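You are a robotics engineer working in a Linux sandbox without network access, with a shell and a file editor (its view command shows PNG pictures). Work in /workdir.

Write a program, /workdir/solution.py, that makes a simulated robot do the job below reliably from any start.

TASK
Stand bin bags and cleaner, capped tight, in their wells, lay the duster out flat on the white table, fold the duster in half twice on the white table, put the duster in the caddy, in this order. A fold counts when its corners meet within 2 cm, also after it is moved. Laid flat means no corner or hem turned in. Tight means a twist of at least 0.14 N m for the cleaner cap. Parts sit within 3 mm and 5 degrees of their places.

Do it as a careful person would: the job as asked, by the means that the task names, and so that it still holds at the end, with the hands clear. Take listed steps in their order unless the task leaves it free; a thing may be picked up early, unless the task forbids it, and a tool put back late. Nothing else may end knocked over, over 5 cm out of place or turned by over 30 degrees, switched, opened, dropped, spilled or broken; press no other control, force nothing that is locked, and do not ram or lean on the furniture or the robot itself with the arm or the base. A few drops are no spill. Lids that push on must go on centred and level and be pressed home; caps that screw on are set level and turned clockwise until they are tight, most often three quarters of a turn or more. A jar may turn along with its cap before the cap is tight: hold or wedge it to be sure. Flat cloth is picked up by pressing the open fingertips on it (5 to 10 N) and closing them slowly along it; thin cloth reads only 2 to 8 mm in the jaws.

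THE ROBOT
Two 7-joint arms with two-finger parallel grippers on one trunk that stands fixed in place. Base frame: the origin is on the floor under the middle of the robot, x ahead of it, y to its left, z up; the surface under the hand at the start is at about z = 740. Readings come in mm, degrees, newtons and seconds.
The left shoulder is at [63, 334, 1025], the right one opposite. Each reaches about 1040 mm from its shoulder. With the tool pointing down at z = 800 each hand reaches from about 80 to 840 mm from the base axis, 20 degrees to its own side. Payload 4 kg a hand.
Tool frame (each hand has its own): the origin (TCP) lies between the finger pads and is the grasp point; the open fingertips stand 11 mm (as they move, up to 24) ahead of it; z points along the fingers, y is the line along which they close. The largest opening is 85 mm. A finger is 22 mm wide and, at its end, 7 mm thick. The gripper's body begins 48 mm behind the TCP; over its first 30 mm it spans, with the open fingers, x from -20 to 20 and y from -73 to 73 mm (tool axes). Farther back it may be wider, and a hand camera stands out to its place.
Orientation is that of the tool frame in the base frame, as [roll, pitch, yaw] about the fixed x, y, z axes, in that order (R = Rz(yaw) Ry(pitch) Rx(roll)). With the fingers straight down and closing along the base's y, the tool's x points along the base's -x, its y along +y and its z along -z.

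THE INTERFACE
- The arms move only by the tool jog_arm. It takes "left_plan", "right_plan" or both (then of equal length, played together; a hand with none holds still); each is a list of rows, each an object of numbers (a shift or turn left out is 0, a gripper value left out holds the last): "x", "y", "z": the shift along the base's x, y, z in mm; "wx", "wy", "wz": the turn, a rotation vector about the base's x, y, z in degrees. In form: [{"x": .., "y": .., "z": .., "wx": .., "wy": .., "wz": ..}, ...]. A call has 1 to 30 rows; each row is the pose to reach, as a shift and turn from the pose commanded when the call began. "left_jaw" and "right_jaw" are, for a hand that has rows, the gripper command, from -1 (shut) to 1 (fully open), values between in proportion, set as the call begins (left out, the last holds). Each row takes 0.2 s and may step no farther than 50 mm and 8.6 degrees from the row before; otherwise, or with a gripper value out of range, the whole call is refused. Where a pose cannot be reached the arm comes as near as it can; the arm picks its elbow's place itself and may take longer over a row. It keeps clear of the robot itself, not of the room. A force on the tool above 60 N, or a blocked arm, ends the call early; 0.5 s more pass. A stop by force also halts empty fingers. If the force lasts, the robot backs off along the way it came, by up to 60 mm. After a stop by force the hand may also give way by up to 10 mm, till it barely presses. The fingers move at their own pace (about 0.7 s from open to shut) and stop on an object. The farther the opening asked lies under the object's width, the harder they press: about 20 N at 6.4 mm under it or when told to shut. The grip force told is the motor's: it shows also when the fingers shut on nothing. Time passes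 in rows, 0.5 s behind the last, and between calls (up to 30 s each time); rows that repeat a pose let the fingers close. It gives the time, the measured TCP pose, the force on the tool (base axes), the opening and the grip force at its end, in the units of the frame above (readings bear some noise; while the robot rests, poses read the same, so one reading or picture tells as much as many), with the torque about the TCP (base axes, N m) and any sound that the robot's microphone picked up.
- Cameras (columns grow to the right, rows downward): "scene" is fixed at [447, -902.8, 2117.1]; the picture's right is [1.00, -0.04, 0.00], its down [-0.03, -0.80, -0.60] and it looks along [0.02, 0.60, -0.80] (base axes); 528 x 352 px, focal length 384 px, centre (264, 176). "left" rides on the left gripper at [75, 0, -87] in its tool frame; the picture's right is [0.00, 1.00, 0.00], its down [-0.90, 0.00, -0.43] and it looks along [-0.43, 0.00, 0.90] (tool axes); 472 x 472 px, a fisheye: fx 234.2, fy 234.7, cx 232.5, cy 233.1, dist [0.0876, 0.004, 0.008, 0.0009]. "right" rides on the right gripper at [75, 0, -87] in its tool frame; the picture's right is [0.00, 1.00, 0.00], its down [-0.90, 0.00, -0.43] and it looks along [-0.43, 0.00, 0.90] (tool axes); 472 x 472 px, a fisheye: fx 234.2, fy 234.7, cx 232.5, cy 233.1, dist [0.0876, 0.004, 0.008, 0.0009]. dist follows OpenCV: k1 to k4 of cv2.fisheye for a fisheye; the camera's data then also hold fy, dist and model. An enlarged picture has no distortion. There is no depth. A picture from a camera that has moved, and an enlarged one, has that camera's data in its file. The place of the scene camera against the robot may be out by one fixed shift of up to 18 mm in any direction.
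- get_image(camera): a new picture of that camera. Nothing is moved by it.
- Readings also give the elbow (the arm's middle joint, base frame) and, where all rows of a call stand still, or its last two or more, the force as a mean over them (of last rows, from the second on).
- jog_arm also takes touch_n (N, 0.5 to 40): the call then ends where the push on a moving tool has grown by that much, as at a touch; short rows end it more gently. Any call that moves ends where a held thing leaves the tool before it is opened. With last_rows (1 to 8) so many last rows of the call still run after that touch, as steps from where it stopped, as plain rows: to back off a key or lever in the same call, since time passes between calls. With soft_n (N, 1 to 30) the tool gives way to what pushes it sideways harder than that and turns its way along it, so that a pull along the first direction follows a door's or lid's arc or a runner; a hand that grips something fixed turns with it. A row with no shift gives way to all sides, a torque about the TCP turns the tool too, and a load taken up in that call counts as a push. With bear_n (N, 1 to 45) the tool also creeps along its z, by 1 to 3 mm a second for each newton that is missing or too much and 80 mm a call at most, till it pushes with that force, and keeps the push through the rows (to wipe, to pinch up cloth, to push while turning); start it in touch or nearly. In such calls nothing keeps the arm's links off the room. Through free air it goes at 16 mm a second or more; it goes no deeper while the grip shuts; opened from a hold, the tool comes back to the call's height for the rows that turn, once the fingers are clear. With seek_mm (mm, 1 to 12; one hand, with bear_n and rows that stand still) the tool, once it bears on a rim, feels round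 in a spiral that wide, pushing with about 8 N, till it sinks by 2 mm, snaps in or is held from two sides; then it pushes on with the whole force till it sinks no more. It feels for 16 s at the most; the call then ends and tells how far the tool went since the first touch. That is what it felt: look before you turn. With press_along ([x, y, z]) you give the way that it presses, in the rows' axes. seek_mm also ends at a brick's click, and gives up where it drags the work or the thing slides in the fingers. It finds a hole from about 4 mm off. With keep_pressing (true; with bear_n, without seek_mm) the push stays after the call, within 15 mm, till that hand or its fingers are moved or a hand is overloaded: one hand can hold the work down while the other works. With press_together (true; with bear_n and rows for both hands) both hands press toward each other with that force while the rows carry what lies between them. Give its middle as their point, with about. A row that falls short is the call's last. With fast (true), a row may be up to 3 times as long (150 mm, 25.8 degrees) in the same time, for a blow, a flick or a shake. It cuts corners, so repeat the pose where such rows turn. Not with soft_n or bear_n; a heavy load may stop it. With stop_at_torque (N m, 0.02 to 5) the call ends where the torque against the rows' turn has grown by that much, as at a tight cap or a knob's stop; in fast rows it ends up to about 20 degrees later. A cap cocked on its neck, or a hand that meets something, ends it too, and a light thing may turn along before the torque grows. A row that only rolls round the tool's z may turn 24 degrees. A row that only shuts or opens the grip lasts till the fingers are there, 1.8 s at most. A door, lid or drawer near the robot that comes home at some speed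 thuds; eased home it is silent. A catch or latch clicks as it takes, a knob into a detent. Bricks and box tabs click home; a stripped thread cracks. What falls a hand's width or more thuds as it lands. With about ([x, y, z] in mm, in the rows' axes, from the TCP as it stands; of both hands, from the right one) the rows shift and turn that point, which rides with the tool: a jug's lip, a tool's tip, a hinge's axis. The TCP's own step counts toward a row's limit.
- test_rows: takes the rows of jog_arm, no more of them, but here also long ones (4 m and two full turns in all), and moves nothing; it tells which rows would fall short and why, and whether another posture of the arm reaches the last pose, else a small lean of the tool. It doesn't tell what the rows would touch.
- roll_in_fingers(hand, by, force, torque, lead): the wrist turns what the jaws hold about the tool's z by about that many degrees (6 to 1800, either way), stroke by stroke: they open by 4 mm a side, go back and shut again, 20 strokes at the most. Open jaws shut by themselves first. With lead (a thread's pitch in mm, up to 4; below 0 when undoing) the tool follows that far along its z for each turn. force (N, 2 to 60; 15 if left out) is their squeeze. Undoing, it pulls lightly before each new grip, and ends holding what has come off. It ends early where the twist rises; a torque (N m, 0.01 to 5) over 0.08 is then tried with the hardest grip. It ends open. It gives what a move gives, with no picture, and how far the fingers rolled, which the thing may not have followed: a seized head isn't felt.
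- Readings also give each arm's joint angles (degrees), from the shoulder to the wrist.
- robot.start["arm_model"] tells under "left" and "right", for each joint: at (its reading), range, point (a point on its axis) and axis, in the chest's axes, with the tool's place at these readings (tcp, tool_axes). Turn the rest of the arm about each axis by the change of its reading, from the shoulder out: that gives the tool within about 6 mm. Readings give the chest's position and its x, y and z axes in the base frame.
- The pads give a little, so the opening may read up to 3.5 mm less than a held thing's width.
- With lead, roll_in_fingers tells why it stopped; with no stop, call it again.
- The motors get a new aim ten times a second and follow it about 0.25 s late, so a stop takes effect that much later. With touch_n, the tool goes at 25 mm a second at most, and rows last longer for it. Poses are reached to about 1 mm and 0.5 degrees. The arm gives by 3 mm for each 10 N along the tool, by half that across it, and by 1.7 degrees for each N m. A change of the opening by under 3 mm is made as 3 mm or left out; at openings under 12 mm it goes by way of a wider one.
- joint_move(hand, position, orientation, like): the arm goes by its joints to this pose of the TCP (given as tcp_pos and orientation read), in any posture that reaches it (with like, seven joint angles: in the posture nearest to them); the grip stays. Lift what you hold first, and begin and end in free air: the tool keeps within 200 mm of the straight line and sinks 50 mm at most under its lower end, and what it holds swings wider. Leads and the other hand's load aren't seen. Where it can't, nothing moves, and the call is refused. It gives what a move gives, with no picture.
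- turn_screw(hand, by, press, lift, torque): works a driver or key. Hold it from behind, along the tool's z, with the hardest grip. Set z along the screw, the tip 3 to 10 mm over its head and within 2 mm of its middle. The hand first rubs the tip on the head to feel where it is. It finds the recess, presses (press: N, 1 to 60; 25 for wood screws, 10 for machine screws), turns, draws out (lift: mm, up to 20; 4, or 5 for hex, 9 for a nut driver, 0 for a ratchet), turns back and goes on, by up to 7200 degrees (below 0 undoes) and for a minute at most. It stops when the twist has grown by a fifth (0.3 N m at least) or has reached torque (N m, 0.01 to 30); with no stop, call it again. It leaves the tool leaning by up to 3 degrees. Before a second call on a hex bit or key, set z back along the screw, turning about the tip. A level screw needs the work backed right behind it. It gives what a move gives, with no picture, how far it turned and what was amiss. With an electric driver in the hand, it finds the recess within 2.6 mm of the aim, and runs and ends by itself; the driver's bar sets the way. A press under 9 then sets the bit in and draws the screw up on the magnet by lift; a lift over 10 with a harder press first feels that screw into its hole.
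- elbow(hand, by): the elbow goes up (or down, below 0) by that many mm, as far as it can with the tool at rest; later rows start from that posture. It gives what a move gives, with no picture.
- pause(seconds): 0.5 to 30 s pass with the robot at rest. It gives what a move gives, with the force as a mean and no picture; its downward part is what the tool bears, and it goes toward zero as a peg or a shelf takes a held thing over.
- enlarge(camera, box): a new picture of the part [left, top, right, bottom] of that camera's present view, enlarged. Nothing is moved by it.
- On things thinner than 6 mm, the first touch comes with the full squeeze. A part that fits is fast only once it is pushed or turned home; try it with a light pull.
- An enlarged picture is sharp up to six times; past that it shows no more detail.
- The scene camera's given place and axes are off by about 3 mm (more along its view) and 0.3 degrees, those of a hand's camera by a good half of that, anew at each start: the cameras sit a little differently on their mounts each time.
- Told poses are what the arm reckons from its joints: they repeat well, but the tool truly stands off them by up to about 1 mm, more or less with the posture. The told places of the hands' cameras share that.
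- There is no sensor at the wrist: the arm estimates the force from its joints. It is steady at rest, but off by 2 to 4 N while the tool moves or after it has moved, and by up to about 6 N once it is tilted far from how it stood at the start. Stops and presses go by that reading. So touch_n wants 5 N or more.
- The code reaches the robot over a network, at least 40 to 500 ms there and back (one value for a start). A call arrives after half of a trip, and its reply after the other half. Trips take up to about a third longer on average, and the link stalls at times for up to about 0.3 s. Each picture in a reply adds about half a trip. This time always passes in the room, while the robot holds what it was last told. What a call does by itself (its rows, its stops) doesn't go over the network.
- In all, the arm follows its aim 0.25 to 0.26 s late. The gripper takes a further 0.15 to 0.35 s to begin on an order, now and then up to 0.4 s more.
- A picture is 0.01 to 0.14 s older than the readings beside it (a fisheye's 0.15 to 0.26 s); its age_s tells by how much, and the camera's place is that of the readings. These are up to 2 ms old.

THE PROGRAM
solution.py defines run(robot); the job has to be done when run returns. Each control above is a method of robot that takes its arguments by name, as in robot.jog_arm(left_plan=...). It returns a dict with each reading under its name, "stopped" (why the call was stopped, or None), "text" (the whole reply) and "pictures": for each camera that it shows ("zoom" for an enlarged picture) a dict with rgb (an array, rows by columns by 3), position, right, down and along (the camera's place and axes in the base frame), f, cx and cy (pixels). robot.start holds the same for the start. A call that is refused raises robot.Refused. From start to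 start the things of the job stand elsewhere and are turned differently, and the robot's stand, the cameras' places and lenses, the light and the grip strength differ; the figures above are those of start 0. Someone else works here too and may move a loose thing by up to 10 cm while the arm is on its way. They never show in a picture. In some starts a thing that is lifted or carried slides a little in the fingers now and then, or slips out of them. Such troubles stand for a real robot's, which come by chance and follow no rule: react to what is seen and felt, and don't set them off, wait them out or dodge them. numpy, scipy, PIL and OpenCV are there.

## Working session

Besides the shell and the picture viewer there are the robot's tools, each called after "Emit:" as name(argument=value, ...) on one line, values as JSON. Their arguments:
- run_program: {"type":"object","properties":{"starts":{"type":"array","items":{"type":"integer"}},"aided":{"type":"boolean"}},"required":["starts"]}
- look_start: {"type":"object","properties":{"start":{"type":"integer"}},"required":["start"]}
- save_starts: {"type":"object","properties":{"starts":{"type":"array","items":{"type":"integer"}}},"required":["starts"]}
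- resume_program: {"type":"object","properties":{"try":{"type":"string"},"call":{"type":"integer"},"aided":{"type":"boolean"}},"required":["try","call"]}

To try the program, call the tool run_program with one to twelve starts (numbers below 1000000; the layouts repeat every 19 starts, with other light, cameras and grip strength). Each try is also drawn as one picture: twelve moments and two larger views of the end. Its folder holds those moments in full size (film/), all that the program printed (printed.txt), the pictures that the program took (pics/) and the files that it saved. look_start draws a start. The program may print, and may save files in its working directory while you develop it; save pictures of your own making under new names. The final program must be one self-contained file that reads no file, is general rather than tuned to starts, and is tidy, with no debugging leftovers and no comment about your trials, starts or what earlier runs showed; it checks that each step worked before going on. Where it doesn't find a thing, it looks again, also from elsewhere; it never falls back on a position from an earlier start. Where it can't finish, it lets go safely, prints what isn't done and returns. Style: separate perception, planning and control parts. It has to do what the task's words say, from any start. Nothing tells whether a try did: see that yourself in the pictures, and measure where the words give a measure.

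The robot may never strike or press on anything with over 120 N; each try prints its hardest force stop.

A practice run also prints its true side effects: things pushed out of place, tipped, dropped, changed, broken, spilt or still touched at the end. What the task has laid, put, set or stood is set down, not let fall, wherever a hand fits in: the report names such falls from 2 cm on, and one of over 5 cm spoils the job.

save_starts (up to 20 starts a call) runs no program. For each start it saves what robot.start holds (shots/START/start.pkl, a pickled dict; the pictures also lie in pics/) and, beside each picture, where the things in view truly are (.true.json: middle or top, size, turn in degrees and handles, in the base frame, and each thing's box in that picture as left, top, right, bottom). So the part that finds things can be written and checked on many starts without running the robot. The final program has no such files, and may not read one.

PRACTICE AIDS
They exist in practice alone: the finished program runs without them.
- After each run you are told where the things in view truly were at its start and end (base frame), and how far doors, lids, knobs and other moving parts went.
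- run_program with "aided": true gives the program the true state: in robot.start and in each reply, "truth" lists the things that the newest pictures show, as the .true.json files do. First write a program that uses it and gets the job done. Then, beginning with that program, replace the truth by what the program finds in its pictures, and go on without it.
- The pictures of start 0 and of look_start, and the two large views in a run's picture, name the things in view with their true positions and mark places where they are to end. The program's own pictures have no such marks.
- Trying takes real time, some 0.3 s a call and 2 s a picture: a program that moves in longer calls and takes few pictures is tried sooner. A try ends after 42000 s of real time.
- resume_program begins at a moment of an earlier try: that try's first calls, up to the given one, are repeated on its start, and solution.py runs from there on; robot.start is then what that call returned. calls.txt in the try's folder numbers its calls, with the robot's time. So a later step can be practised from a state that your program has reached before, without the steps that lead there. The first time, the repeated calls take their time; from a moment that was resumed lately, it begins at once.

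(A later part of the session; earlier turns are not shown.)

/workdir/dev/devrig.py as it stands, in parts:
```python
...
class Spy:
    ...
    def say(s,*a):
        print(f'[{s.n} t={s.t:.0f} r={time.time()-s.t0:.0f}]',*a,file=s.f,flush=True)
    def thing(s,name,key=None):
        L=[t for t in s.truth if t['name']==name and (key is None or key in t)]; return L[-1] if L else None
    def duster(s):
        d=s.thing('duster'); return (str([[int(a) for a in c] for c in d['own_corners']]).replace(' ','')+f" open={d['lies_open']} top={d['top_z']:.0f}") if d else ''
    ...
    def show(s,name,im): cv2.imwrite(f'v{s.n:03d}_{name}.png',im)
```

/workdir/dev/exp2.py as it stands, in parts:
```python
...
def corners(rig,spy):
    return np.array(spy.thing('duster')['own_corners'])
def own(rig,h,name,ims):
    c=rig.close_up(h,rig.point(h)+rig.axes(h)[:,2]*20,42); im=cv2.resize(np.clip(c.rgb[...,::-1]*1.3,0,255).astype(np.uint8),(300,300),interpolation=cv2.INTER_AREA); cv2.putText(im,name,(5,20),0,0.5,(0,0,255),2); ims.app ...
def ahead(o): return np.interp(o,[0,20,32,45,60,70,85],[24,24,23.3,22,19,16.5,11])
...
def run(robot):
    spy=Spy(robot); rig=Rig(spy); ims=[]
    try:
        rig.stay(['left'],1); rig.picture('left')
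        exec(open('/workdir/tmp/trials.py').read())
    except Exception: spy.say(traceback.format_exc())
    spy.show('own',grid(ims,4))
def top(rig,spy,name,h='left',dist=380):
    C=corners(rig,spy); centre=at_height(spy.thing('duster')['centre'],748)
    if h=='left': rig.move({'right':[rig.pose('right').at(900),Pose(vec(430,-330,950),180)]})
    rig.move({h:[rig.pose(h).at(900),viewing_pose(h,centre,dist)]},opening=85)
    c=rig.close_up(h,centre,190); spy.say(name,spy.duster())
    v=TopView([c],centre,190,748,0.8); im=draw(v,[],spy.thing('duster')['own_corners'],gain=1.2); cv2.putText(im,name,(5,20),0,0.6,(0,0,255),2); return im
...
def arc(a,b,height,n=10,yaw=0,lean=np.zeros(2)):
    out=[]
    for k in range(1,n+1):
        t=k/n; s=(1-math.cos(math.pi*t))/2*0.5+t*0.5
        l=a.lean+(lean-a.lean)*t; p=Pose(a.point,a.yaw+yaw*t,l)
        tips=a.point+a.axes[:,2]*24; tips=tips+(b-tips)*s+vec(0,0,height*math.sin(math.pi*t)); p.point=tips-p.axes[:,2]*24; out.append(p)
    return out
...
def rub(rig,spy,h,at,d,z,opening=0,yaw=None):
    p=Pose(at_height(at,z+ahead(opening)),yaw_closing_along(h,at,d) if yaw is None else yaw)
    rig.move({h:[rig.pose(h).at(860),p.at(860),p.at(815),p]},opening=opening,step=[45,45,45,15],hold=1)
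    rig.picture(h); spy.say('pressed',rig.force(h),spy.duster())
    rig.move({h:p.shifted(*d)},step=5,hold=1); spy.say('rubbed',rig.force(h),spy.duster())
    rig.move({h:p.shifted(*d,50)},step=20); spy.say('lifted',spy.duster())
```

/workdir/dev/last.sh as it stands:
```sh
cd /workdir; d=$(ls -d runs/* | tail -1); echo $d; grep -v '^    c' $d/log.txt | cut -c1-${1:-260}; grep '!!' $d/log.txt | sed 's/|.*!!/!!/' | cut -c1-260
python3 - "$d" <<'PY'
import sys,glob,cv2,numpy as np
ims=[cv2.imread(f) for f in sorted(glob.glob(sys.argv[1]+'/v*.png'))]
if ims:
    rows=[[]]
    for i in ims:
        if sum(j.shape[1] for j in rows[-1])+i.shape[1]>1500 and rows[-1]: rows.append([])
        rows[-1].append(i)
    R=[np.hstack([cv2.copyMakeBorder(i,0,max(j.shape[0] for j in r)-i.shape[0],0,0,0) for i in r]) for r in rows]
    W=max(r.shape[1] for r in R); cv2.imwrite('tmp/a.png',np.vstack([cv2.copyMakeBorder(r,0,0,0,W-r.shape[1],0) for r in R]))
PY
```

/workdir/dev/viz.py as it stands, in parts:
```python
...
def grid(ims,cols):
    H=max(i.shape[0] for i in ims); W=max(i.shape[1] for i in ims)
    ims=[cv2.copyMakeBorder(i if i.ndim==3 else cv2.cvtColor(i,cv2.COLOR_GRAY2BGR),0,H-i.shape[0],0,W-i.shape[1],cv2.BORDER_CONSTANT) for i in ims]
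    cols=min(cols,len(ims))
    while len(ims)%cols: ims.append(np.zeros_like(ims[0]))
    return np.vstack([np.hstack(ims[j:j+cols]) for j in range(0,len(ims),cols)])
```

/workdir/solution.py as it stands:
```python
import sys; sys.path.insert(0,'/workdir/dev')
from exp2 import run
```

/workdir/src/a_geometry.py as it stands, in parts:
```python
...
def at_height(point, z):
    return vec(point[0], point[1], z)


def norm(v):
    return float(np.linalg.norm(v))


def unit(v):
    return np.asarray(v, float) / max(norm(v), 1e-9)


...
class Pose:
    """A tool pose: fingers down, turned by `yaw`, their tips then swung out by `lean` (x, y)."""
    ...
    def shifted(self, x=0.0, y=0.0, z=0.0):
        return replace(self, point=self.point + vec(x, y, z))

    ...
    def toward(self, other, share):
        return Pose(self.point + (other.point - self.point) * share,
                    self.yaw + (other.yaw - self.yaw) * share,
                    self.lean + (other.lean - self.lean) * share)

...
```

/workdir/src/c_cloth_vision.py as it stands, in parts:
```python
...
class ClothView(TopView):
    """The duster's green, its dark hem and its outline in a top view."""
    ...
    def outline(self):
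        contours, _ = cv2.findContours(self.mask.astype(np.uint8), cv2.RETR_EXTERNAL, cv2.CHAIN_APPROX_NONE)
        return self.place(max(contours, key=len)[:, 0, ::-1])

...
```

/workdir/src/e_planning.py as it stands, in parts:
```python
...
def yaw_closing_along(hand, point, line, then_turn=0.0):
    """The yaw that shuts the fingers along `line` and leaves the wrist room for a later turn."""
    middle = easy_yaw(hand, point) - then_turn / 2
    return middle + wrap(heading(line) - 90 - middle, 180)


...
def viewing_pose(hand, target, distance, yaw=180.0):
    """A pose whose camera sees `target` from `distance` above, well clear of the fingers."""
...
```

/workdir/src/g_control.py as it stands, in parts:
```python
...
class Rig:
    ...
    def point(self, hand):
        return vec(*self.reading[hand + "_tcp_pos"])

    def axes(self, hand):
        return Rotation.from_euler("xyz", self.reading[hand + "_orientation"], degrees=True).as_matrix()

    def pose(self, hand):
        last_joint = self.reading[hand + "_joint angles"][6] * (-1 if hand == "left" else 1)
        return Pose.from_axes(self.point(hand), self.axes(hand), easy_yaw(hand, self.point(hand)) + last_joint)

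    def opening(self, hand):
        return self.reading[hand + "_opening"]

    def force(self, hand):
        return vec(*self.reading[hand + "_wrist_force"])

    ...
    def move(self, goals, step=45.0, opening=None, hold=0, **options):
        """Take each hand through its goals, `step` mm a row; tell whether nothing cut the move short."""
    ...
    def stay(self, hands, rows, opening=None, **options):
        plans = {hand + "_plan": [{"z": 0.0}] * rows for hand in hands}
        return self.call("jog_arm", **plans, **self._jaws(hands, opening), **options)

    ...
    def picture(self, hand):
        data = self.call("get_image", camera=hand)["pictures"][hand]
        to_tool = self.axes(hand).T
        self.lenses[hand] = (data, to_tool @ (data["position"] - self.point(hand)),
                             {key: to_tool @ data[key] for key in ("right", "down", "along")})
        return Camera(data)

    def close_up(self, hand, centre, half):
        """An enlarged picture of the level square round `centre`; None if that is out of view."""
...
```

View /workdir/tmp/a.png

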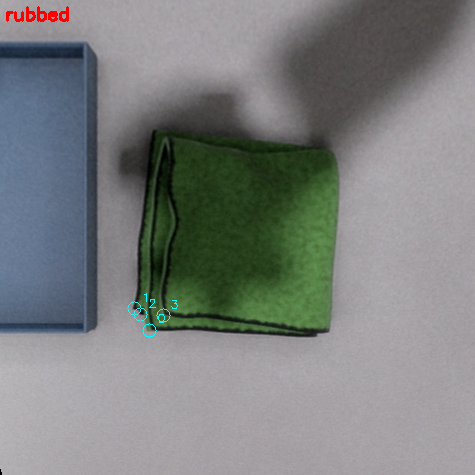

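```bash
cd /workdir; sed -i "s/    spy.show('own',grid(ims,4))/    if ims: spy.show('own',grid(ims,4))/" dev/exp2.py; cat >> dev/exp2.py <<'EOF'
def tips_pose(tips,yaw,lean,o):
    p=Pose(np.array(tips,float),yaw,np.array(lean,float)); p.point=p.point-p.axes[:,2]*ahead(o); return p
def jaw_pose(pin,inw,yaw,o,drop):
    """inner fingertip at pin (3D); outer one `drop` lower"""
    a=math.asin(min(drop/max(o+7,1),0.42)); d=np.append(-inw*math.cos(a),-math.sin(a))
    return tips_pose(pin+d*o/2,yaw,inw*math.degrees(a),o)
def stack_pinch(rig,spy,h,e,inw,yaw,o=76,gap=8,height=14,drop=12,ims=None,f=0,seq=(60,45,32,0),floor=26):
    pin=at_height(e[:2]+inw*(o-gap),740+height)
    p=jaw_pose(pin,inw,yaw,o,drop)
    rig.move({h:[rig.pose(h).at(880),p.at(880),p.at(810),p]},opening=o,step=[45,45,45,12],hold=1)
    spy.say('down',rig.force(h),spy.duster()); own(rig,h,'down',ims)
    for oo in seq:
        q=jaw_pose(pin,inw,yaw,max(oo,floor),drop)
        rig.move({h:[rig.pose(h),rig.pose(h).toward(q,0.5),q]},opening=oo)
        spy.say('o',rig.opening(h),rig.force(h),spy.duster()); own(rig,h,f'{rig.opening(h)}',ims)
    return pin
EOF
cat > tmp/trials.py <<'EOF'
rig.move({'left':rig.pose('left')},opening=0,hold=3)
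p=Pose(vec(608,-140,754+24),180)
rig.move({'left':[p.at(860),p.at(815),p]},step=[45,45,15],hold=2); rig.picture('left'); spy.say('pressed',rig.force('left'),spy.duster())
rig.stay(['left'],15); rig.move({'left':p.at(830)},step=15,hold=3); spy.say('lifted',spy.duster())
rub(rig,spy,'left',vec(570,-100),vec(0,60),756)
rig.move({'left':[rig.pose('left').at(900),Pose(vec(430,300,950),180)]})
C=corners(rig,spy); e=vec(C[:,0].mean()-50,C[:,1].min()); inw=vec(0,1); h='right'
yaw=yaw_closing_along(h,e,inw)
pin=stack_pinch(rig,spy,h,e,inw,yaw,ims=ims)
at=rig.pose(h)
rig.move({h:[at.shifted(0,25,50),at.shifted(0,50,130)]},step=20,hold=2); spy.say('hang',rig.opening(h),spy.duster()); own(rig,h,'hang',ims)
c=rig.close_up('left',rig.point(h)+vec(0,0,-60),110); ims.append(cv2.resize(c.rgb[...,::-1],(300,300)))
rig.move({h:[at.shifted(0,120,110),at.shifted(0,60,50),at]},step=15,hold=1); spy.say('laid',spy.duster())
for oo in (45,60,76):
    q=jaw_pose(pin,inw,yaw,oo,12); rig.move({h:[rig.pose(h),rig.pose(h).toward(q,0.5),q]},opening=oo); spy.say('o',rig.opening(h),spy.duster())
rig.move({h:rig.pose(h).shifted(z=60)},step=15)
spy.show('top',top(rig,spy,'after',h='right'))
EOF
```

```text
(no output)
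```

Emit:
resume_program(try="010_start7", call=84, aided=true)

```text
start 7: the program ran to its end; ended at 207 s after 33 calls; force stops 0; side effects: none; picture: runs/012_start7/film.png
truly, at the start (base frame, mm): cleaner bottle middle [335.0, -418.0, 810.0], turned -114.0 degrees; bin bag roll middle [322.0, -544.0, 800.0], turned -122.0 degrees; cleaner cap middle [288.0, -191.0, 750.0], turned 10.0 degrees; duster middle [534.0, 286.0, 759.0], its own corners [[409.0, 329.0, 746.0], [502.0, 195.0, 746.0], [526.0, 220.0, 791.0], [599.0, 426.0, 743.0]], 33% lying open; white table top [540.0, -60.0, 740.0], turned -90.0 degrees; caddy top [520.0, -330.0, 744.0], turned -90.0 degrees; rag middle [471.0, -829.0, 752.0], its own corners [[425.0, -764.0, 743.0], [420.0, -775.0, 749.0], [398.0, -780.0, 743.0], [413.0, -769.0, 758.0]], 31% lying open; order thirteen bag middle [660.0, -800.0, 868.0], turned -87.0 degrees; order fifteen bag middle [660.0, -925.0, 868.0], turned -85.0 degrees
truly, at the end (base frame, mm): cleaner bottle middle [335.0, -418.0, 810.0], turned -114.0 degrees; bin bag roll middle [322.0, -544.0, 800.0], turned -122.0 degrees; cleaner cap middle [288.0, -191.0, 750.0], turned 10.0 degrees; duster middle [555.0, -23.0, 753.0], its own corners [[629.0, -88.0, 772.0], [619.0, -98.0, 743.0], [617.0, -85.0, 743.0], [615.0, -78.0, 774.0]], 28% lying open; white table top [540.0, -60.0, 740.0], turned -90.0 degrees; caddy top [520.0, -330.0, 744.0], turned -90.0 degrees
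```

```bash
sh /workdir/dev/last.sh; tail -1 $(ls -d /workdir/runs/* | tail -1)/calls.txt
```

```text
runs/012_start7
[5 t=159 r=12] pressed [-2.1  1.2  1.9] [[631,-158,752],[619,-169,746],[623,-164,742],[616,-144,753]] open=0.29 top=786
[7 t=165 r=40] lifted [[630,-154,770],[618,-169,746],[623,-164,743],[617,-143,770]] open=0.28 top=785
[9 t=168 r=45] pressed [-1.8  1.9  0.8] [[629,-153,770],[618,-169,746],[622,-164,743],[615,-143,772]] open=0.28 top=785
[10 t=171 r=57] rubbed [-0.9 -0.2  1.2] [[630,-93,771],[619,-109,746],[623,-105,743],[615,-83,772]] open=0.29 top=785
[11 t=173 r=61] lifted [[630,-93,770],[619,-109,746],[623,-104,743],[617,-83,771]] open=0.29 top=785
[13 t=180 r=69] down [3.6 2.2 3.4] [[631,-94,771],[620,-109,746],[624,-105,743],[617,-83,772]] open=0.29 top=785
[16 t=183 r=82] o 60.4 [ 1.6 -2.1  4.9] [[629,-93,773],[616,-109,746],[622,-104,743],[615,-81,775]] open=0.28 top=783
[18 t=185 r=95] o 44.9 [3.  1.7 4. ] [[627,-87,781],[610,-103,750],[609,-97,743],[614,-74,781]] open=0.26 top=788
[20 t=187 r=109] o 30.7 [2.2 1.5 4.6] [[625,-89,782],[605,-93,743],[612,-73,743],[615,-73,783]] open=0.24 top=792
[22 t=190 r=133] o 11.9 [ 2.6 -1.8  8.1] [[629,-70,789],[605,-83,748],[612,-70,746],[617,-61,788]] open=0.23 top=796
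[24 t=193 r=156] hang 11.6 [[626,-12,919],[607,-29,873],[612,-15,872],[614,-4,916]] open=0.14 top=922
[27 t=198 r=197] laid [[632,-70,791],[608,-79,749],[615,-63,748],[618,-59,791]] open=0.23 top=795
[28 t=200 r=216] o 45.9 [[630,-80,780],[616,-94,746],[617,-76,743],[614,-71,781]] open=0.26 top=785
[29 t=202 r=229] o 60.4 [[630,-86,772],[619,-97,743],[616,-83,743],[614,-77,775]] open=0.27 top=780
[30 t=204 r=243] o 77.2 [[630,-87,772],[619,-98,743],[616,-85,743],[614,-77,774]] open=0.27 top=781
[33 t=207 r=254] after [[629,-88,772],[619,-98,743],[617,-85,743],[615,-78,774]] open=0.28 top=781
117 207.1 s enlarge
```

View /workdir/tmp/a.png

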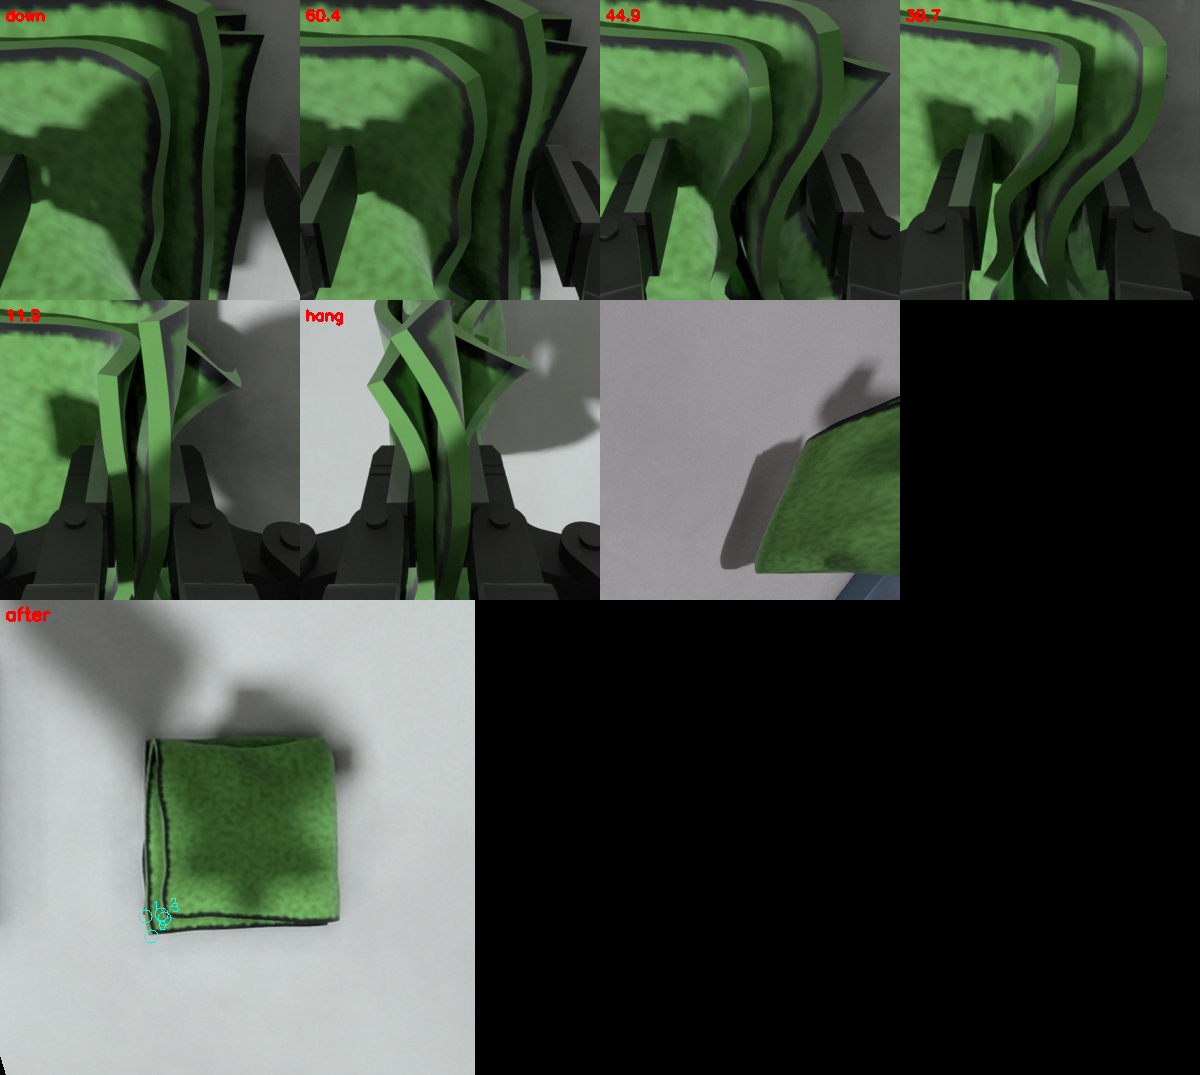

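```bash
cd /workdir; cat > dev/exp3.py <<'EOF'
from exp2 import *
import exp2
DOWN=[0,0,-1]
def bear(rig,hands,f):
    for k in range(4):
        rig.stay(hands,4,bear_n=f,press_along=DOWN)
        if all(rig.force(h)[2]>f-3 for h in hands): break
def jaw(pin,inw,yaw,o,a):
    """inner pad's tip at pin; outer finger lower by lean a"""
    r=math.radians(a); d=np.append(-inw*math.cos(r),-math.sin(r))
    return tips_pose(pin+d*o/2,yaw,inw*a,o)
def slide_jaws(rig,G,seq,f):
    """G: hand->(pin,inw,yaw); seq of (asked opening, width, lean)"""
    for oo,w,a in seq:
        goals={}
        for h,(pin,inw,yaw) in G.items():
            now=rig.pose(h); o=rig.opening(h); r=math.radians(now.lean@inw)
            here=now.point+now.axes[:,2]*ahead(o)+np.append(inw*math.cos(r),math.sin(r))*o/2
            q=jaw(at_height(pin,here[2]),inw,yaw,w,a); goals[h]=[now,now.toward(q,0.5),q]
        rig.move(goals,opening=oo,bear_n=f,press_along=DOWN)
def grip(rig,spy,E,s,layers,f=7,gap=8,ims=None,yaws={}):
    o=s+gap; G={}; P={}
    drop={1:0,2:1.5,4:7}[layers]; w_end={1:6,2:10,4:16}[layers]
    lean=lambda w: math.degrees(math.asin(min(drop/(w+7),0.3)))
    for h,(e,inw) in E.items():
        G[h]=(at_height(e[:2]+inw*s,742+4*layers),inw,yaws.get(h,yaw_closing_along(h,e,inw))); P[h]=jaw(*G[h],o,lean(o))
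    rig.move({h:[rig.pose(h).at(860),p.at(860),p.at(810),p] for h,p in P.items()},opening=o,step=[45,45,45,25])
    bear(rig,P,f); spy.say('down',[rig.point(h)[2]-ahead(o) for h in P],spy.duster())
    if ims is not None:
        for h in P: own(rig,h,'down',ims)
    ws=[w_end+(o-w_end)*k for k in (0.66,0.33)]
    slide_jaws(rig,G,[(w,w,lean(w)) for w in ws]+[(0,w_end,lean(w_end))],f)
    spy.say('pinched',[(rig.opening(h),rig.point(h).round(1).tolist()) for h in P],spy.duster())
    if ims is not None:
        for h in P: own(rig,h,f'shut {rig.opening(h)}',ims)
    rig.move({h:rig.pose(h).shifted(*(G[h][1]*4),12) for h in P},step=12)
    return G
def pinned_release(rig,spy,D,o,ims=None,f=5,a=10):
    """D: hand-> forward direction; the rear finger pins"""
    bear(rig,D,f); spy.say('pinned',[rig.point(h).round(1).tolist() for h in D],spy.duster()); G={}
    for h,d in D.items():
        p=rig.pose(h); G[h]=(p.point+p.axes[:,2]*24-np.append(d,0)*rig.opening(h)/2,-d,p.yaw)
    slide_jaws(rig,G,[(w,w,-a) for w in (22,45,o)],f); spy.say('opened',spy.duster())
    if ims is not None:
        for h in D: own(rig,h,'open',ims)
    rig.move({h:[rig.pose(h).shifted(z=15),rig.pose(h).shifted(z=70)] for h in D},step=[8,20]); spy.say('lifted',spy.duster())
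def err(spy):
    C=np.array(spy.thing('duster')['own_corners'])[:,:2]; return (C-C[2]).round().tolist(), round(max(norm(a-b) for a in C for b in C))
def fold1(rig,spy,ims,s=44,skew=8,inset=22,ids=(0,1,2,3),H=85):
    C=corners(rig,spy)[list(ids)]; side=unit(C[0][:2]-C[1][:2]); inw=vec(side[1],-side[0])
    grip(rig,spy,{'left':(C[0][:2]-side*inset,inw),'right':(C[1][:2]+side*inset,inw)},s,1)
    C=corners(rig,spy)[list(ids)]
    T={'left':at_height(C[3][:2]-side*(inset+skew)-inw*s,753),'right':at_height(C[2][:2]+side*(inset-skew)-inw*s,753)}
    rig.move({h:arc(rig.pose(h),T[h],H,lean=inw*10) for h in T},step=40,hold=1); spy.say('over',spy.duster())
    pinned_release(rig,spy,{h:inw for h in T},70,ims)
    spy.show('top',top(rig,spy,'fold1')); C=corners(rig,spy)[list(ids)]; spy.say('FOLD1',(C[0]-C[3]).round(),(C[1]-C[2]).round())
def fold2(rig,spy,ims,s=54,ids=(0,1,2,3),off=50,H=85):
    C=corners(rig,spy)[list(ids)]; A=C[3][:2]; inw=unit(C[2][:2]-A); side=vec(inw[1],-inw[0])
    if side[0]>0: side=-side
    grip(rig,spy,{'left':(A+side*off,inw)},s,2,ims=ims)
    C=corners(rig,spy)[list(ids)]; B=C[2][:2]
    rig.move({'left':arc(rig.pose('left'),at_height(B+side*off-inw*s,764),H,lean=inw*10)},step=40,hold=1); spy.say('over',spy.duster())
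    pinned_release(rig,spy,{'left':inw},80,ims)
    spy.show('top',top(rig,spy,'fold2')); C=corners(rig,spy)[list(ids)]; spy.say('FOLD2',(C-C[2]).round().tolist())
def run(robot):
    spy=Spy(robot); rig=Rig(spy); ims=[]
    try:
        rig.stay(['left'],1); rig.picture('left')
        exec(open('/workdir/tmp/trials.py').read())
    except Exception: spy.say(traceback.format_exc())
    if ims: spy.show('own',grid(ims,5))
EOF
sed -i 's/exp2/exp3/' solution.py
cat > tmp/trials.py <<'EOF'
fold1(rig,spy,ims); fold2(rig,spy,ims)
EOF
```

```text
(no output)
```

Emit:
resume_program(try="005_start7", call=56, aided=true)

```text
start 7: the program ran to its end; ended at 173 s after 38 calls; force stops 0; side effects: none; picture: runs/013_start7/film.png
truly, at the start (base frame, mm): cleaner bottle middle [335.0, -418.0, 810.0], turned -114.0 degrees; bin bag roll middle [322.0, -544.0, 800.0], turned -122.0 degrees; cleaner cap middle [288.0, -191.0, 750.0], turned 10.0 degrees; duster middle [534.0, 286.0, 759.0], its own corners [[409.0, 329.0, 746.0], [502.0, 195.0, 746.0], [526.0, 220.0, 791.0], [599.0, 426.0, 743.0]], 33% lying open; white table top [540.0, -60.0, 740.0], turned -90.0 degrees; caddy top [520.0, -330.0, 744.0], turned -90.0 degrees; rag middle [471.0, -829.0, 752.0], its own corners [[425.0, -764.0, 743.0], [420.0, -775.0, 749.0], [398.0, -780.0, 743.0], [413.0, -769.0, 758.0]], 31% lying open; order thirteen bag middle [660.0, -800.0, 868.0], turned -87.0 degrees; order fifteen bag middle [660.0, -925.0, 868.0], turned -85.0 degrees
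truly, at the end (base frame, mm): cleaner bottle middle [335.0, -418.0, 810.0], turned -114.0 degrees; bin bag roll middle [322.0, -544.0, 800.0], turned -122.0 degrees; cleaner cap middle [288.0, -191.0, 750.0], turned 10.0 degrees; duster middle [545.0, -101.0, 753.0], its own corners [[625.0, -166.0, 759.0], [611.0, -175.0, 743.0], [617.0, -165.0, 743.0], [618.0, -153.0, 772.0]], 28% lying open; white table top [540.0, -60.0, 740.0], turned -90.0 degrees; caddy top [520.0, -330.0, 744.0], turned -90.0 degrees; caddy middle [520.0, -370.0, 762.0], turned -90.0 degrees
```

```bash
sh /workdir/dev/last.sh; tail -1 $(ls -d /workdir/runs/* | tail -1)/calls.txt
```

```text
runs/013_start7
[4 t=112 r=19] down [np.float64(742.6), np.float64(743.6999999999999)] [[327,119,753],[327,-167,756],[620,-168,744],[613,128,743]] open=1.0 top=756
[7 t=122 r=84] pinched [(5.9, [368.9, 99.7, 767.7]), (7.6, [366.5, -145.8, 767.5])] [[368,122,746],[361,-162,760],[614,-169,743],[608,126,743]] open=0.88 top=761
[9 t=127 r=117] over [[563,118,755],[562,-170,768],[615,-166,745],[603,129,743]] open=0.49 top=772
[10 t=129 r=130] pinned [[560.2, 96.1, 776.1], [566.1, -155.2, 775.5]] [[563,118,754],[562,-170,767],[615,-166,744],[603,129,743]] open=0.49 top=770
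[13 t=134 r=165] opened [[605,119,758],[611,-174,746],[616,-165,746],[601,127,743]] open=0.51 top=767
[17 t=137 r=180] lifted [[608,118,756],[611,-174,745],[616,-165,745],[602,128,743]] open=0.52 top=762
[20 t=144 r=190] fold1 [[608,118,756],[611,-174,745],[616,-165,745],[602,128,743]] open=0.52 top=762
[20 t=144 r=190] FOLD1 [  6. -10.  13.] [-5. -9.  0.]
[22 t=149 r=204] down [np.float64(745.0)] [[608,118,756],[611,-174,745],[616,-165,745],[602,127,743]] open=0.52 top=762
[26 t=156 r=246] pinched [(7.6, [553.7, 78.4, 769.3])] [[598,110,769],[611,-170,744],[617,-160,744],[579,112,743]] open=0.48 top=781
[29 t=160 r=278] over [[615,-126,804],[612,-172,745],[617,-162,743],[595,-78,765]] open=0.28 top=804
[30 t=162 r=293] pinned [[564.3, -107.0, 788.0]] [[615,-127,804],[612,-171,745],[617,-162,744],[595,-78,765]] open=0.28 top=804
[33 t=167 r=336] opened [[626,-165,761],[612,-174,743],[618,-164,743],[617,-152,775]] open=0.28 top=783
[35 t=169 r=347] lifted [[625,-166,759],[611,-175,743],[617,-165,743],[618,-153,772]] open=0.28 top=782
[38 t=172 r=353] fold2 [[625,-166,759],[611,-175,743],[617,-165,743],[618,-153,772]] open=0.28 top=782
[38 t=172 r=353] FOLD2 [[8.0, -1.0, 16.0], [-6.0, -10.0, 0.0], [0.0, 0.0, 0.0], [1.0, 12.0, 29.0]]
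94 172.5 s enlarge
```

View /workdir/tmp/a.png

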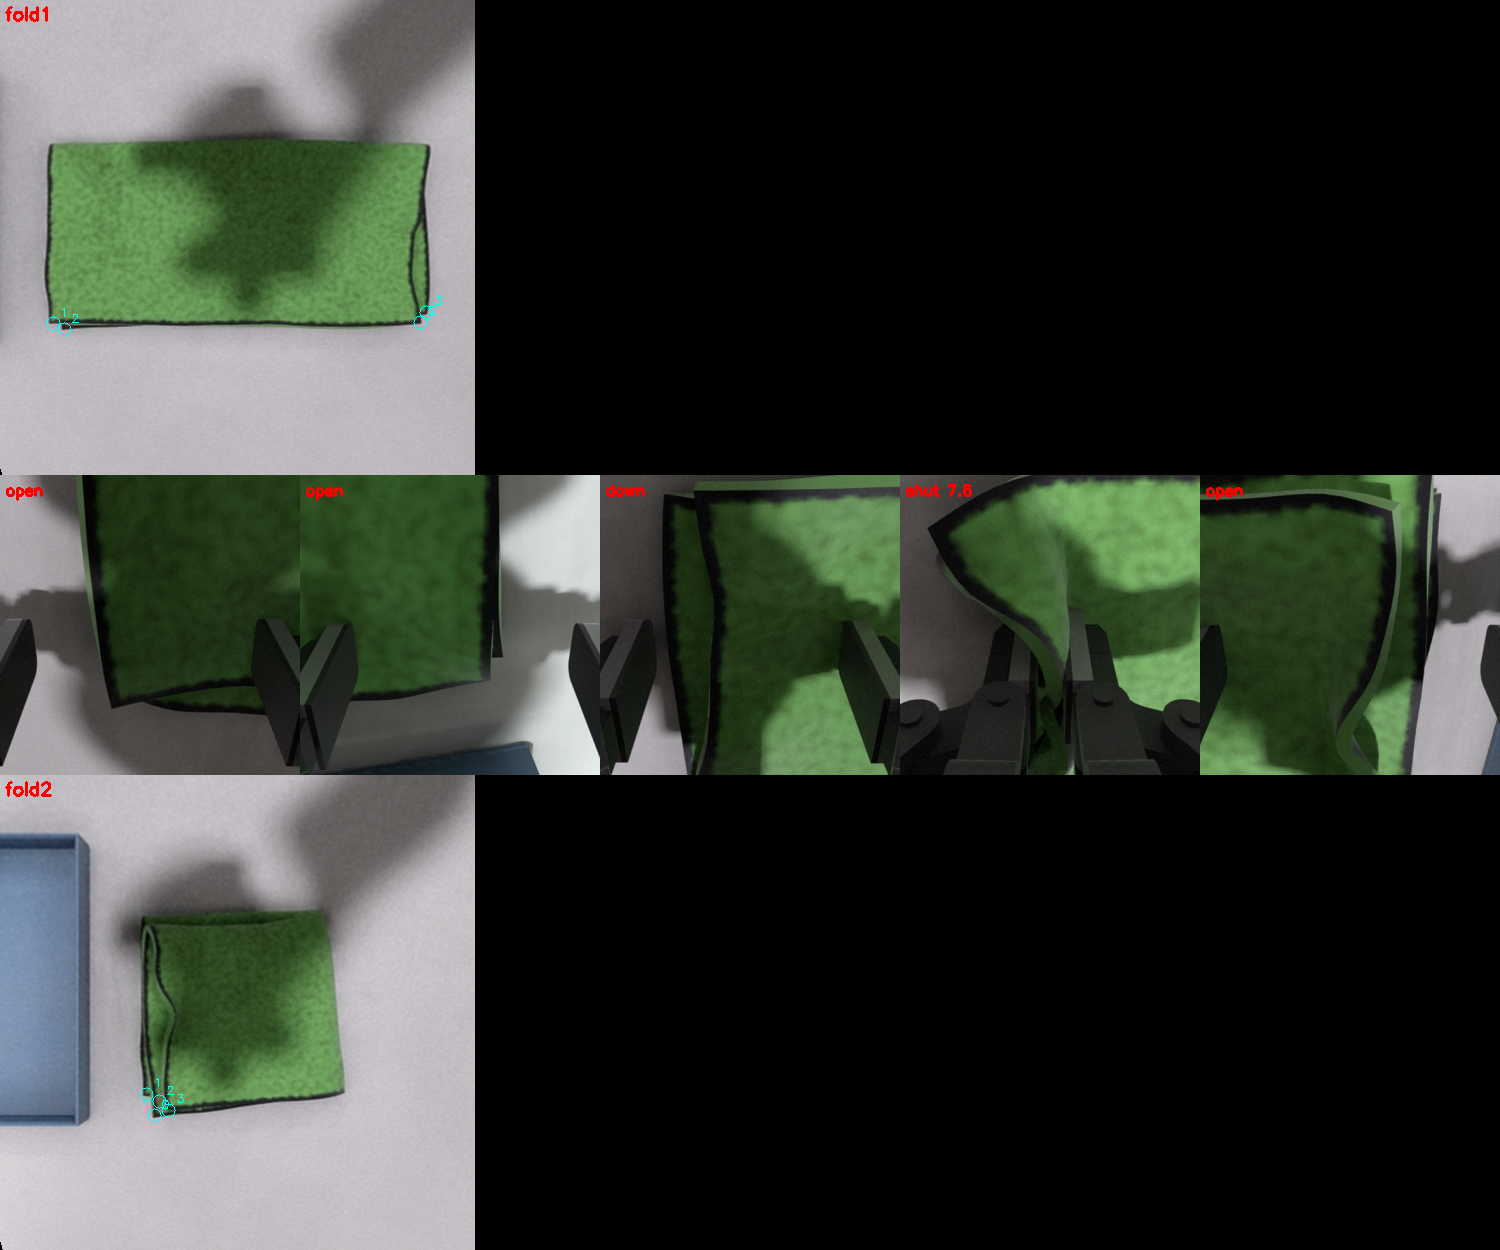

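```bash
cd /workdir; python3 - <<'EOF'
import re
s=open('dev/exp3.py').read()
s=s.replace("goals[h]=[now,now.toward(q,0.5),q]","goals[h]=[now.toward(q,0.15),now.toward(q,0.6),q]")
s=s.replace("def run(robot):",'''def transfer(rig,spy,ims,e,inw,goal,s=62,f=9,h='right'):
    """goal: where e is to end"""
    G=grip(rig,spy,{h:(e,inw)},s,4,f=f,ims=ims); at=rig.pose(h); i3=np.append(inw,0); yaw=G[h][2]
    T=lambda p,lean: tips_pose(p,yaw,inw*lean,0)
    p0=G[h][0]; p1=at_height(goal+inw*s,760)
    rig.move({h:[T(p0+i3*25+vec(0,0,50),15),T(p0+i3*70+vec(0,0,100),5),T(p0+i3*70+vec(0,0,160),0)]},step=25); spy.say('hang',rig.opening(h),spy.duster())
    rig.move({h:[T(p1+i3*72+vec(0,0,160),0),T(p1+i3*72+vec(0,0,95),15),T(p1+i3*40+vec(0,0,50),25),T(p1+vec(0,0,6),17)]},step=[40,25,15,15],hold=1); spy.say('laid',spy.duster()); own(rig,h,'laid',ims)
    bear(rig,[h],6); lean=lambda w: math.degrees(math.asin(min(7/(w+7),0.3)))
    slide_jaws(rig,{h:(p1,inw,yaw)},[(w,w,lean(w)) for w in (30,50,68)],6); spy.say('opened',spy.duster())
    rig.move({h:[rig.pose(h).shifted(z=15),rig.pose(h).shifted(z=150)]},step=[8,30]); spy.say('lifted',spy.duster())
    spy.show('top',top(rig,spy,'tray',h=h)); C=corners(rig,spy); spy.say('TRAY',(C-C[2]).round().tolist())
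def run(robot):''')
open('dev/exp3.py','w').write(s)
EOF
cat > tmp/trials.py <<'EOF'
rig.move({'left':rig.pose('left')},opening=0,hold=1)
rub(rig,spy,'left',vec(560,-100),vec(0,50),756)
rig.move({'left':[rig.pose('left').at(900),Pose(vec(430,300,950),180)]})
C=corners(rig,spy); spy.say('BEFORE',(C-C[2]).round().tolist())
transfer(rig,spy,ims,vec(C[:,0].mean()-50,C[:,1].min()),vec(0,1),vec(540,-330-62))
EOF
```

```text
(no output)
```

Emit:
resume_program(try="013_start7", call=94, aided=true)

```text
start 7: the program ran to its end; ended at 216 s after 27 calls; force stops 0; side effects: none; picture: runs/014_start7/film.png
truly, at the start (base frame, mm): cleaner bottle middle [335.0, -418.0, 810.0], turned -114.0 degrees; bin bag roll middle [322.0, -544.0, 800.0], turned -122.0 degrees; cleaner cap middle [288.0, -191.0, 750.0], turned 10.0 degrees; duster middle [534.0, 286.0, 759.0], its own corners [[409.0, 329.0, 746.0], [502.0, 195.0, 746.0], [526.0, 220.0, 791.0], [599.0, 426.0, 743.0]], 33% lying open; white table top [540.0, -60.0, 740.0], turned -90.0 degrees; caddy top [520.0, -330.0, 744.0], turned -90.0 degrees; rag middle [471.0, -829.0, 752.0], its own corners [[425.0, -764.0, 743.0], [420.0, -775.0, 749.0], [398.0, -780.0, 743.0], [413.0, -769.0, 758.0]], 31% lying open; order thirteen bag middle [660.0, -800.0, 868.0], turned -87.0 degrees; order fifteen bag middle [660.0, -925.0, 868.0], turned -85.0 degrees
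truly, at the end (base frame, mm): cleaner bottle middle [335.0, -418.0, 810.0], turned -114.0 degrees; bin bag roll middle [322.0, -544.0, 800.0], turned -122.0 degrees; cleaner cap middle [288.0, -191.0, 750.0], turned 10.0 degrees; duster middle [527.0, -291.0, 760.0], its own corners [[597.0, -374.0, 755.0], [580.0, -385.0, 747.0], [636.0, -235.0, 779.0], [592.0, -361.0, 764.0]], 32% lying open; white table top [540.0, -60.0, 740.0], turned -90.0 degrees; caddy top [520.0, -330.0, 744.0], turned -90.0 degrees; caddy middle [520.0, -370.0, 762.0], turned -90.0 degrees
```

```bash
sh /workdir/dev/last.sh; tail -1 $(ls -d /workdir/runs/* | tail -1)/calls.txt
```

```text
runs/014_start7
[5 t=179 r=15] pressed [-2.9 -0.6  2.6] [[624,-166,760],[610,-175,743],[616,-165,743],[616,-153,772]] open=0.28 top=782
[6 t=182 r=42] rubbed [-0.7 -0.6  1.7] [[625,-115,760],[611,-125,743],[616,-115,743],[616,-103,772]] open=0.28 top=782
[7 t=184 r=49] lifted [[625,-115,759],[611,-124,743],[616,-114,743],[618,-102,772]] open=0.28 top=782
[8 t=187 r=53] BEFORE [[9.0, -1.0, 16.0], [-5.0, -10.0, 0.0], [0.0, 0.0, 0.0], [2.0, 12.0, 29.0]]
[10 t=192 r=77] down [np.float64(750.5)] [[624,-114,763],[611,-123,743],[616,-113,743],[615,-101,774]] open=0.27 top=781
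[15 t=197 r=139] pinched [(15.8, [568.6, -77.8, 772.8])] [[617,-97,785],[600,-99,749],[614,-107,743],[612,-71,791]] open=0.26 top=791
[18 t=201 r=185] hang 14.9 [[619,8,959],[608,-9,921],[607,-89,751],[612,31,950]] open=0.14 top=959
[19 t=206 r=228] laid [[593,-345,801],[580,-349,761],[636,-234,779],[589,-333,801]] open=0.29 top=803
[24 t=211 r=287] opened [[597,-374,756],[580,-385,747],[636,-235,779],[591,-361,765]] open=0.32 top=788
[25 t=213 r=294] lifted [[597,-374,755],[580,-385,747],[636,-235,779],[592,-361,764]] open=0.32 top=788
[27 t=215 r=297] tray [[597,-374,755],[580,-385,747],[636,-235,779],[592,-361,764]] open=0.32 top=788
[27 t=215 r=297] TRAY [[-39.0, -139.0, -24.0], [-56.0, -150.0, -32.0], [0.0, 0.0, 0.0], [-44.0, -126.0, -15.0]]
121 215.6 s enlarge
```

View /workdir/tmp/a.png

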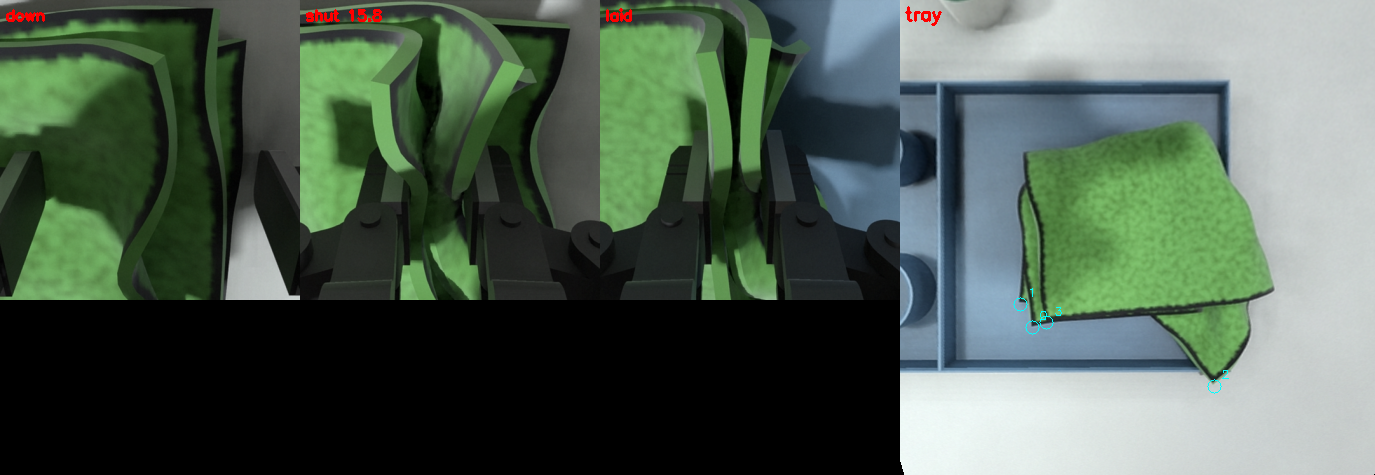

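```bash
cd /workdir; sed -n '100,104p' runs/014_start7/calls.txt; python3 - <<'EOF'
s=open('dev/exp3.py').read()
s=s.replace("def run(robot):",'''def loop_edge(rig,spy,h='right'):
    centre=at_height(spy.thing('duster')['centre'],755)
    rig.move({h:[rig.pose(h).at(900),viewing_pose(h,centre,330)]},opening=85)
    v=ClothView([rig.close_up(h,centre,120)],centre,120,755,0.7); o=v.outline(); mid=(o.min(0)+o.max(0))/2
    band=o[abs(o[:,0]-mid[0])<12]; spy.say('pack',o.min(0).round(),o.max(0).round()); return vec(mid[0],band[:,1].max()),band[:,1].max()-band[:,1].min()
def transfer2(rig,spy,ims,e,inw,goal,length,s=60,f=8,h='right'):
    """goal: where e is to end"""
    G=grip(rig,spy,{h:(e,inw)},s,4,f=f,ims=ims); at=rig.pose(h); i3=np.append(inw,0); yaw=G[h][2]
    T=lambda p,lean: tips_pose(p,yaw,inw*lean,0); R=length-s
    p0=G[h][0]; p1=at_height(goal+inw*s,760)
    rig.move({h:[T(p0+i3*15+vec(0,0,45),20),T(p0+i3*40+vec(0,0,85),20),T(p0+i3*40+vec(0,0,R+60),20)]},step=25); spy.say('hang',rig.opening(h),rig.point(h),spy.duster()); own(rig,h,'hang',ims)
    rig.move({h:[T(p1+i3*35+vec(0,0,R+60),25),T(p1+i3*35+vec(0,0,R-10),25)]},step=[40,25]); spy.say('touch',rig.point(h),spy.duster())
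    rig.move({h:[T(p1+i3*15+vec(0,0,35),25),T(p1+vec(0,0,6),17)]},step=15,hold=1); spy.say('laid',spy.duster()); own(rig,h,'laid',ims)
    bear(rig,[h],6); lean=lambda w: math.degrees(math.asin(min(7/(w+7),0.3)))
    slide_jaws(rig,{h:(p1,inw,yaw)},[(w,w,lean(w)) for w in (35,70)],6); spy.say('opened',spy.duster())
    rig.move({h:[rig.pose(h).shifted(z=15),rig.pose(h).shifted(z=150)]},step=[8,30]); spy.say('lifted',spy.duster())
    spy.show('top',top(rig,spy,'tray',h=h)); C=corners(rig,spy); spy.say('TRAY',(C-C[2]).round().tolist())
def run(robot):''')
open('dev/exp3.py','w').write(s)
EOF
cat > tmp/trials.py <<'EOF'
e,length=loop_edge(rig,spy)
C=corners(rig,spy); spy.say('BEFORE',(C-C[2]).round().tolist(),e,length)
transfer2(rig,spy,ims,e,vec(0,-1),vec(520,-330+length/2),length)
EOF
```

```text
100 182.5 s jog_arm
101 183.8 s jog_arm
102 186.9 s jog_arm
103 190.2 s jog_arm
104 191.7 s jog_arm
```

Emit:
resume_program(try="014_start7", call=102, aided=true)

```text
start 7: the program ran to its end; ended at 220 s after 24 calls; force stops 0; side effects: none; picture: runs/015_start7/film.png
truly, at the start (base frame, mm): cleaner bottle middle [335.0, -418.0, 810.0], turned -114.0 degrees; bin bag roll middle [322.0, -544.0, 800.0], turned -122.0 degrees; cleaner cap middle [288.0, -191.0, 750.0], turned 10.0 degrees; duster middle [534.0, 286.0, 759.0], its own corners [[409.0, 329.0, 746.0], [502.0, 195.0, 746.0], [526.0, 220.0, 791.0], [599.0, 426.0, 743.0]], 33% lying open; white table top [540.0, -60.0, 740.0], turned -90.0 degrees; caddy top [520.0, -330.0, 744.0], turned -90.0 degrees; rag middle [471.0, -829.0, 752.0], its own corners [[425.0, -764.0, 743.0], [420.0, -775.0, 749.0], [398.0, -780.0, 743.0], [413.0, -769.0, 758.0]], 31% lying open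; order thirteen bag middle [660.0, -800.0, 868.0], turned -87.0 degrees; order fifteen bag middle [660.0, -925.0, 868.0], turned -85.0 degrees
truly, at the end (base frame, mm): cleaner bottle middle [335.0, -418.0, 810.0], turned -114.0 degrees; bin bag roll middle [322.0, -544.0, 800.0], turned -122.0 degrees; cleaner cap middle [288.0, -191.0, 750.0], turned 10.0 degrees; duster middle [521.0, -331.0, 765.0], its own corners [[595.0, -401.0, 780.0], [580.0, -383.0, 747.0], [577.0, -350.0, 747.0], [598.0, -374.0, 790.0]], 24% lying open; white table top [540.0, -60.0, 740.0], turned -90.0 degrees; caddy top [520.0, -330.0, 744.0], turned -90.0 degrees; caddy middle [520.0, -370.0, 762.0], turned -90.0 degrees
```

```bash
sh /workdir/dev/last.sh; tail -1 $(ls -d /workdir/runs/* | tail -1)/calls.txt
```

```text
runs/015_start7
[5 t=191 r=10] pack [ 461. -128.] [626.  33.]
[5 t=191 r=10] BEFORE [[9.0, -1.0, 16.0], [-5.0, -10.0, 0.0], [0.0, 0.0, 0.0], [2.0, 12.0, 29.0]] [543.35  27.8 ] 154.0
[7 t=196 r=30] down [np.float64(749.5)] [[625,-115,759],[611,-124,743],[616,-114,743],[617,-101,772]] open=0.27 top=781
[11 t=201 r=95] pinched [(16.5, [543.4, -16.1, 774.3])] [[618,-119,759],[603,-127,743],[610,-117,743],[611,-103,772]] open=0.23 top=783
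[14 t=205 r=137] hang 15.5 [543.  -64.4 934.7] [[616,-93,820],[599,-86,801],[604,-81,798],[616,-105,850]] open=0.13 top=944
[16 t=208 r=176] touch [ 519.8 -337.9  866.8] [[596,-391,760],[580,-372,747],[576,-347,747],[593,-392,789]] open=0.14 top=876
[17 t=211 r=209] laid [[594,-406,779],[579,-379,747],[577,-350,747],[597,-377,791]] open=0.2 top=799
[21 t=215 r=263] opened [[595,-400,783],[580,-383,747],[577,-350,747],[597,-372,792]] open=0.25 top=800
[22 t=218 r=273] lifted [[595,-401,780],[580,-383,747],[577,-350,747],[598,-374,790]] open=0.24 top=799
[24 t=220 r=277] tray [[595,-401,780],[580,-383,747],[577,-350,747],[598,-374,790]] open=0.24 top=799
[24 t=220 r=277] TRAY [[18.0, -51.0, 33.0], [3.0, -33.0, 0.0], [0.0, 0.0, 0.0], [21.0, -24.0, 43.0]]
126 219.9 s enlarge
```

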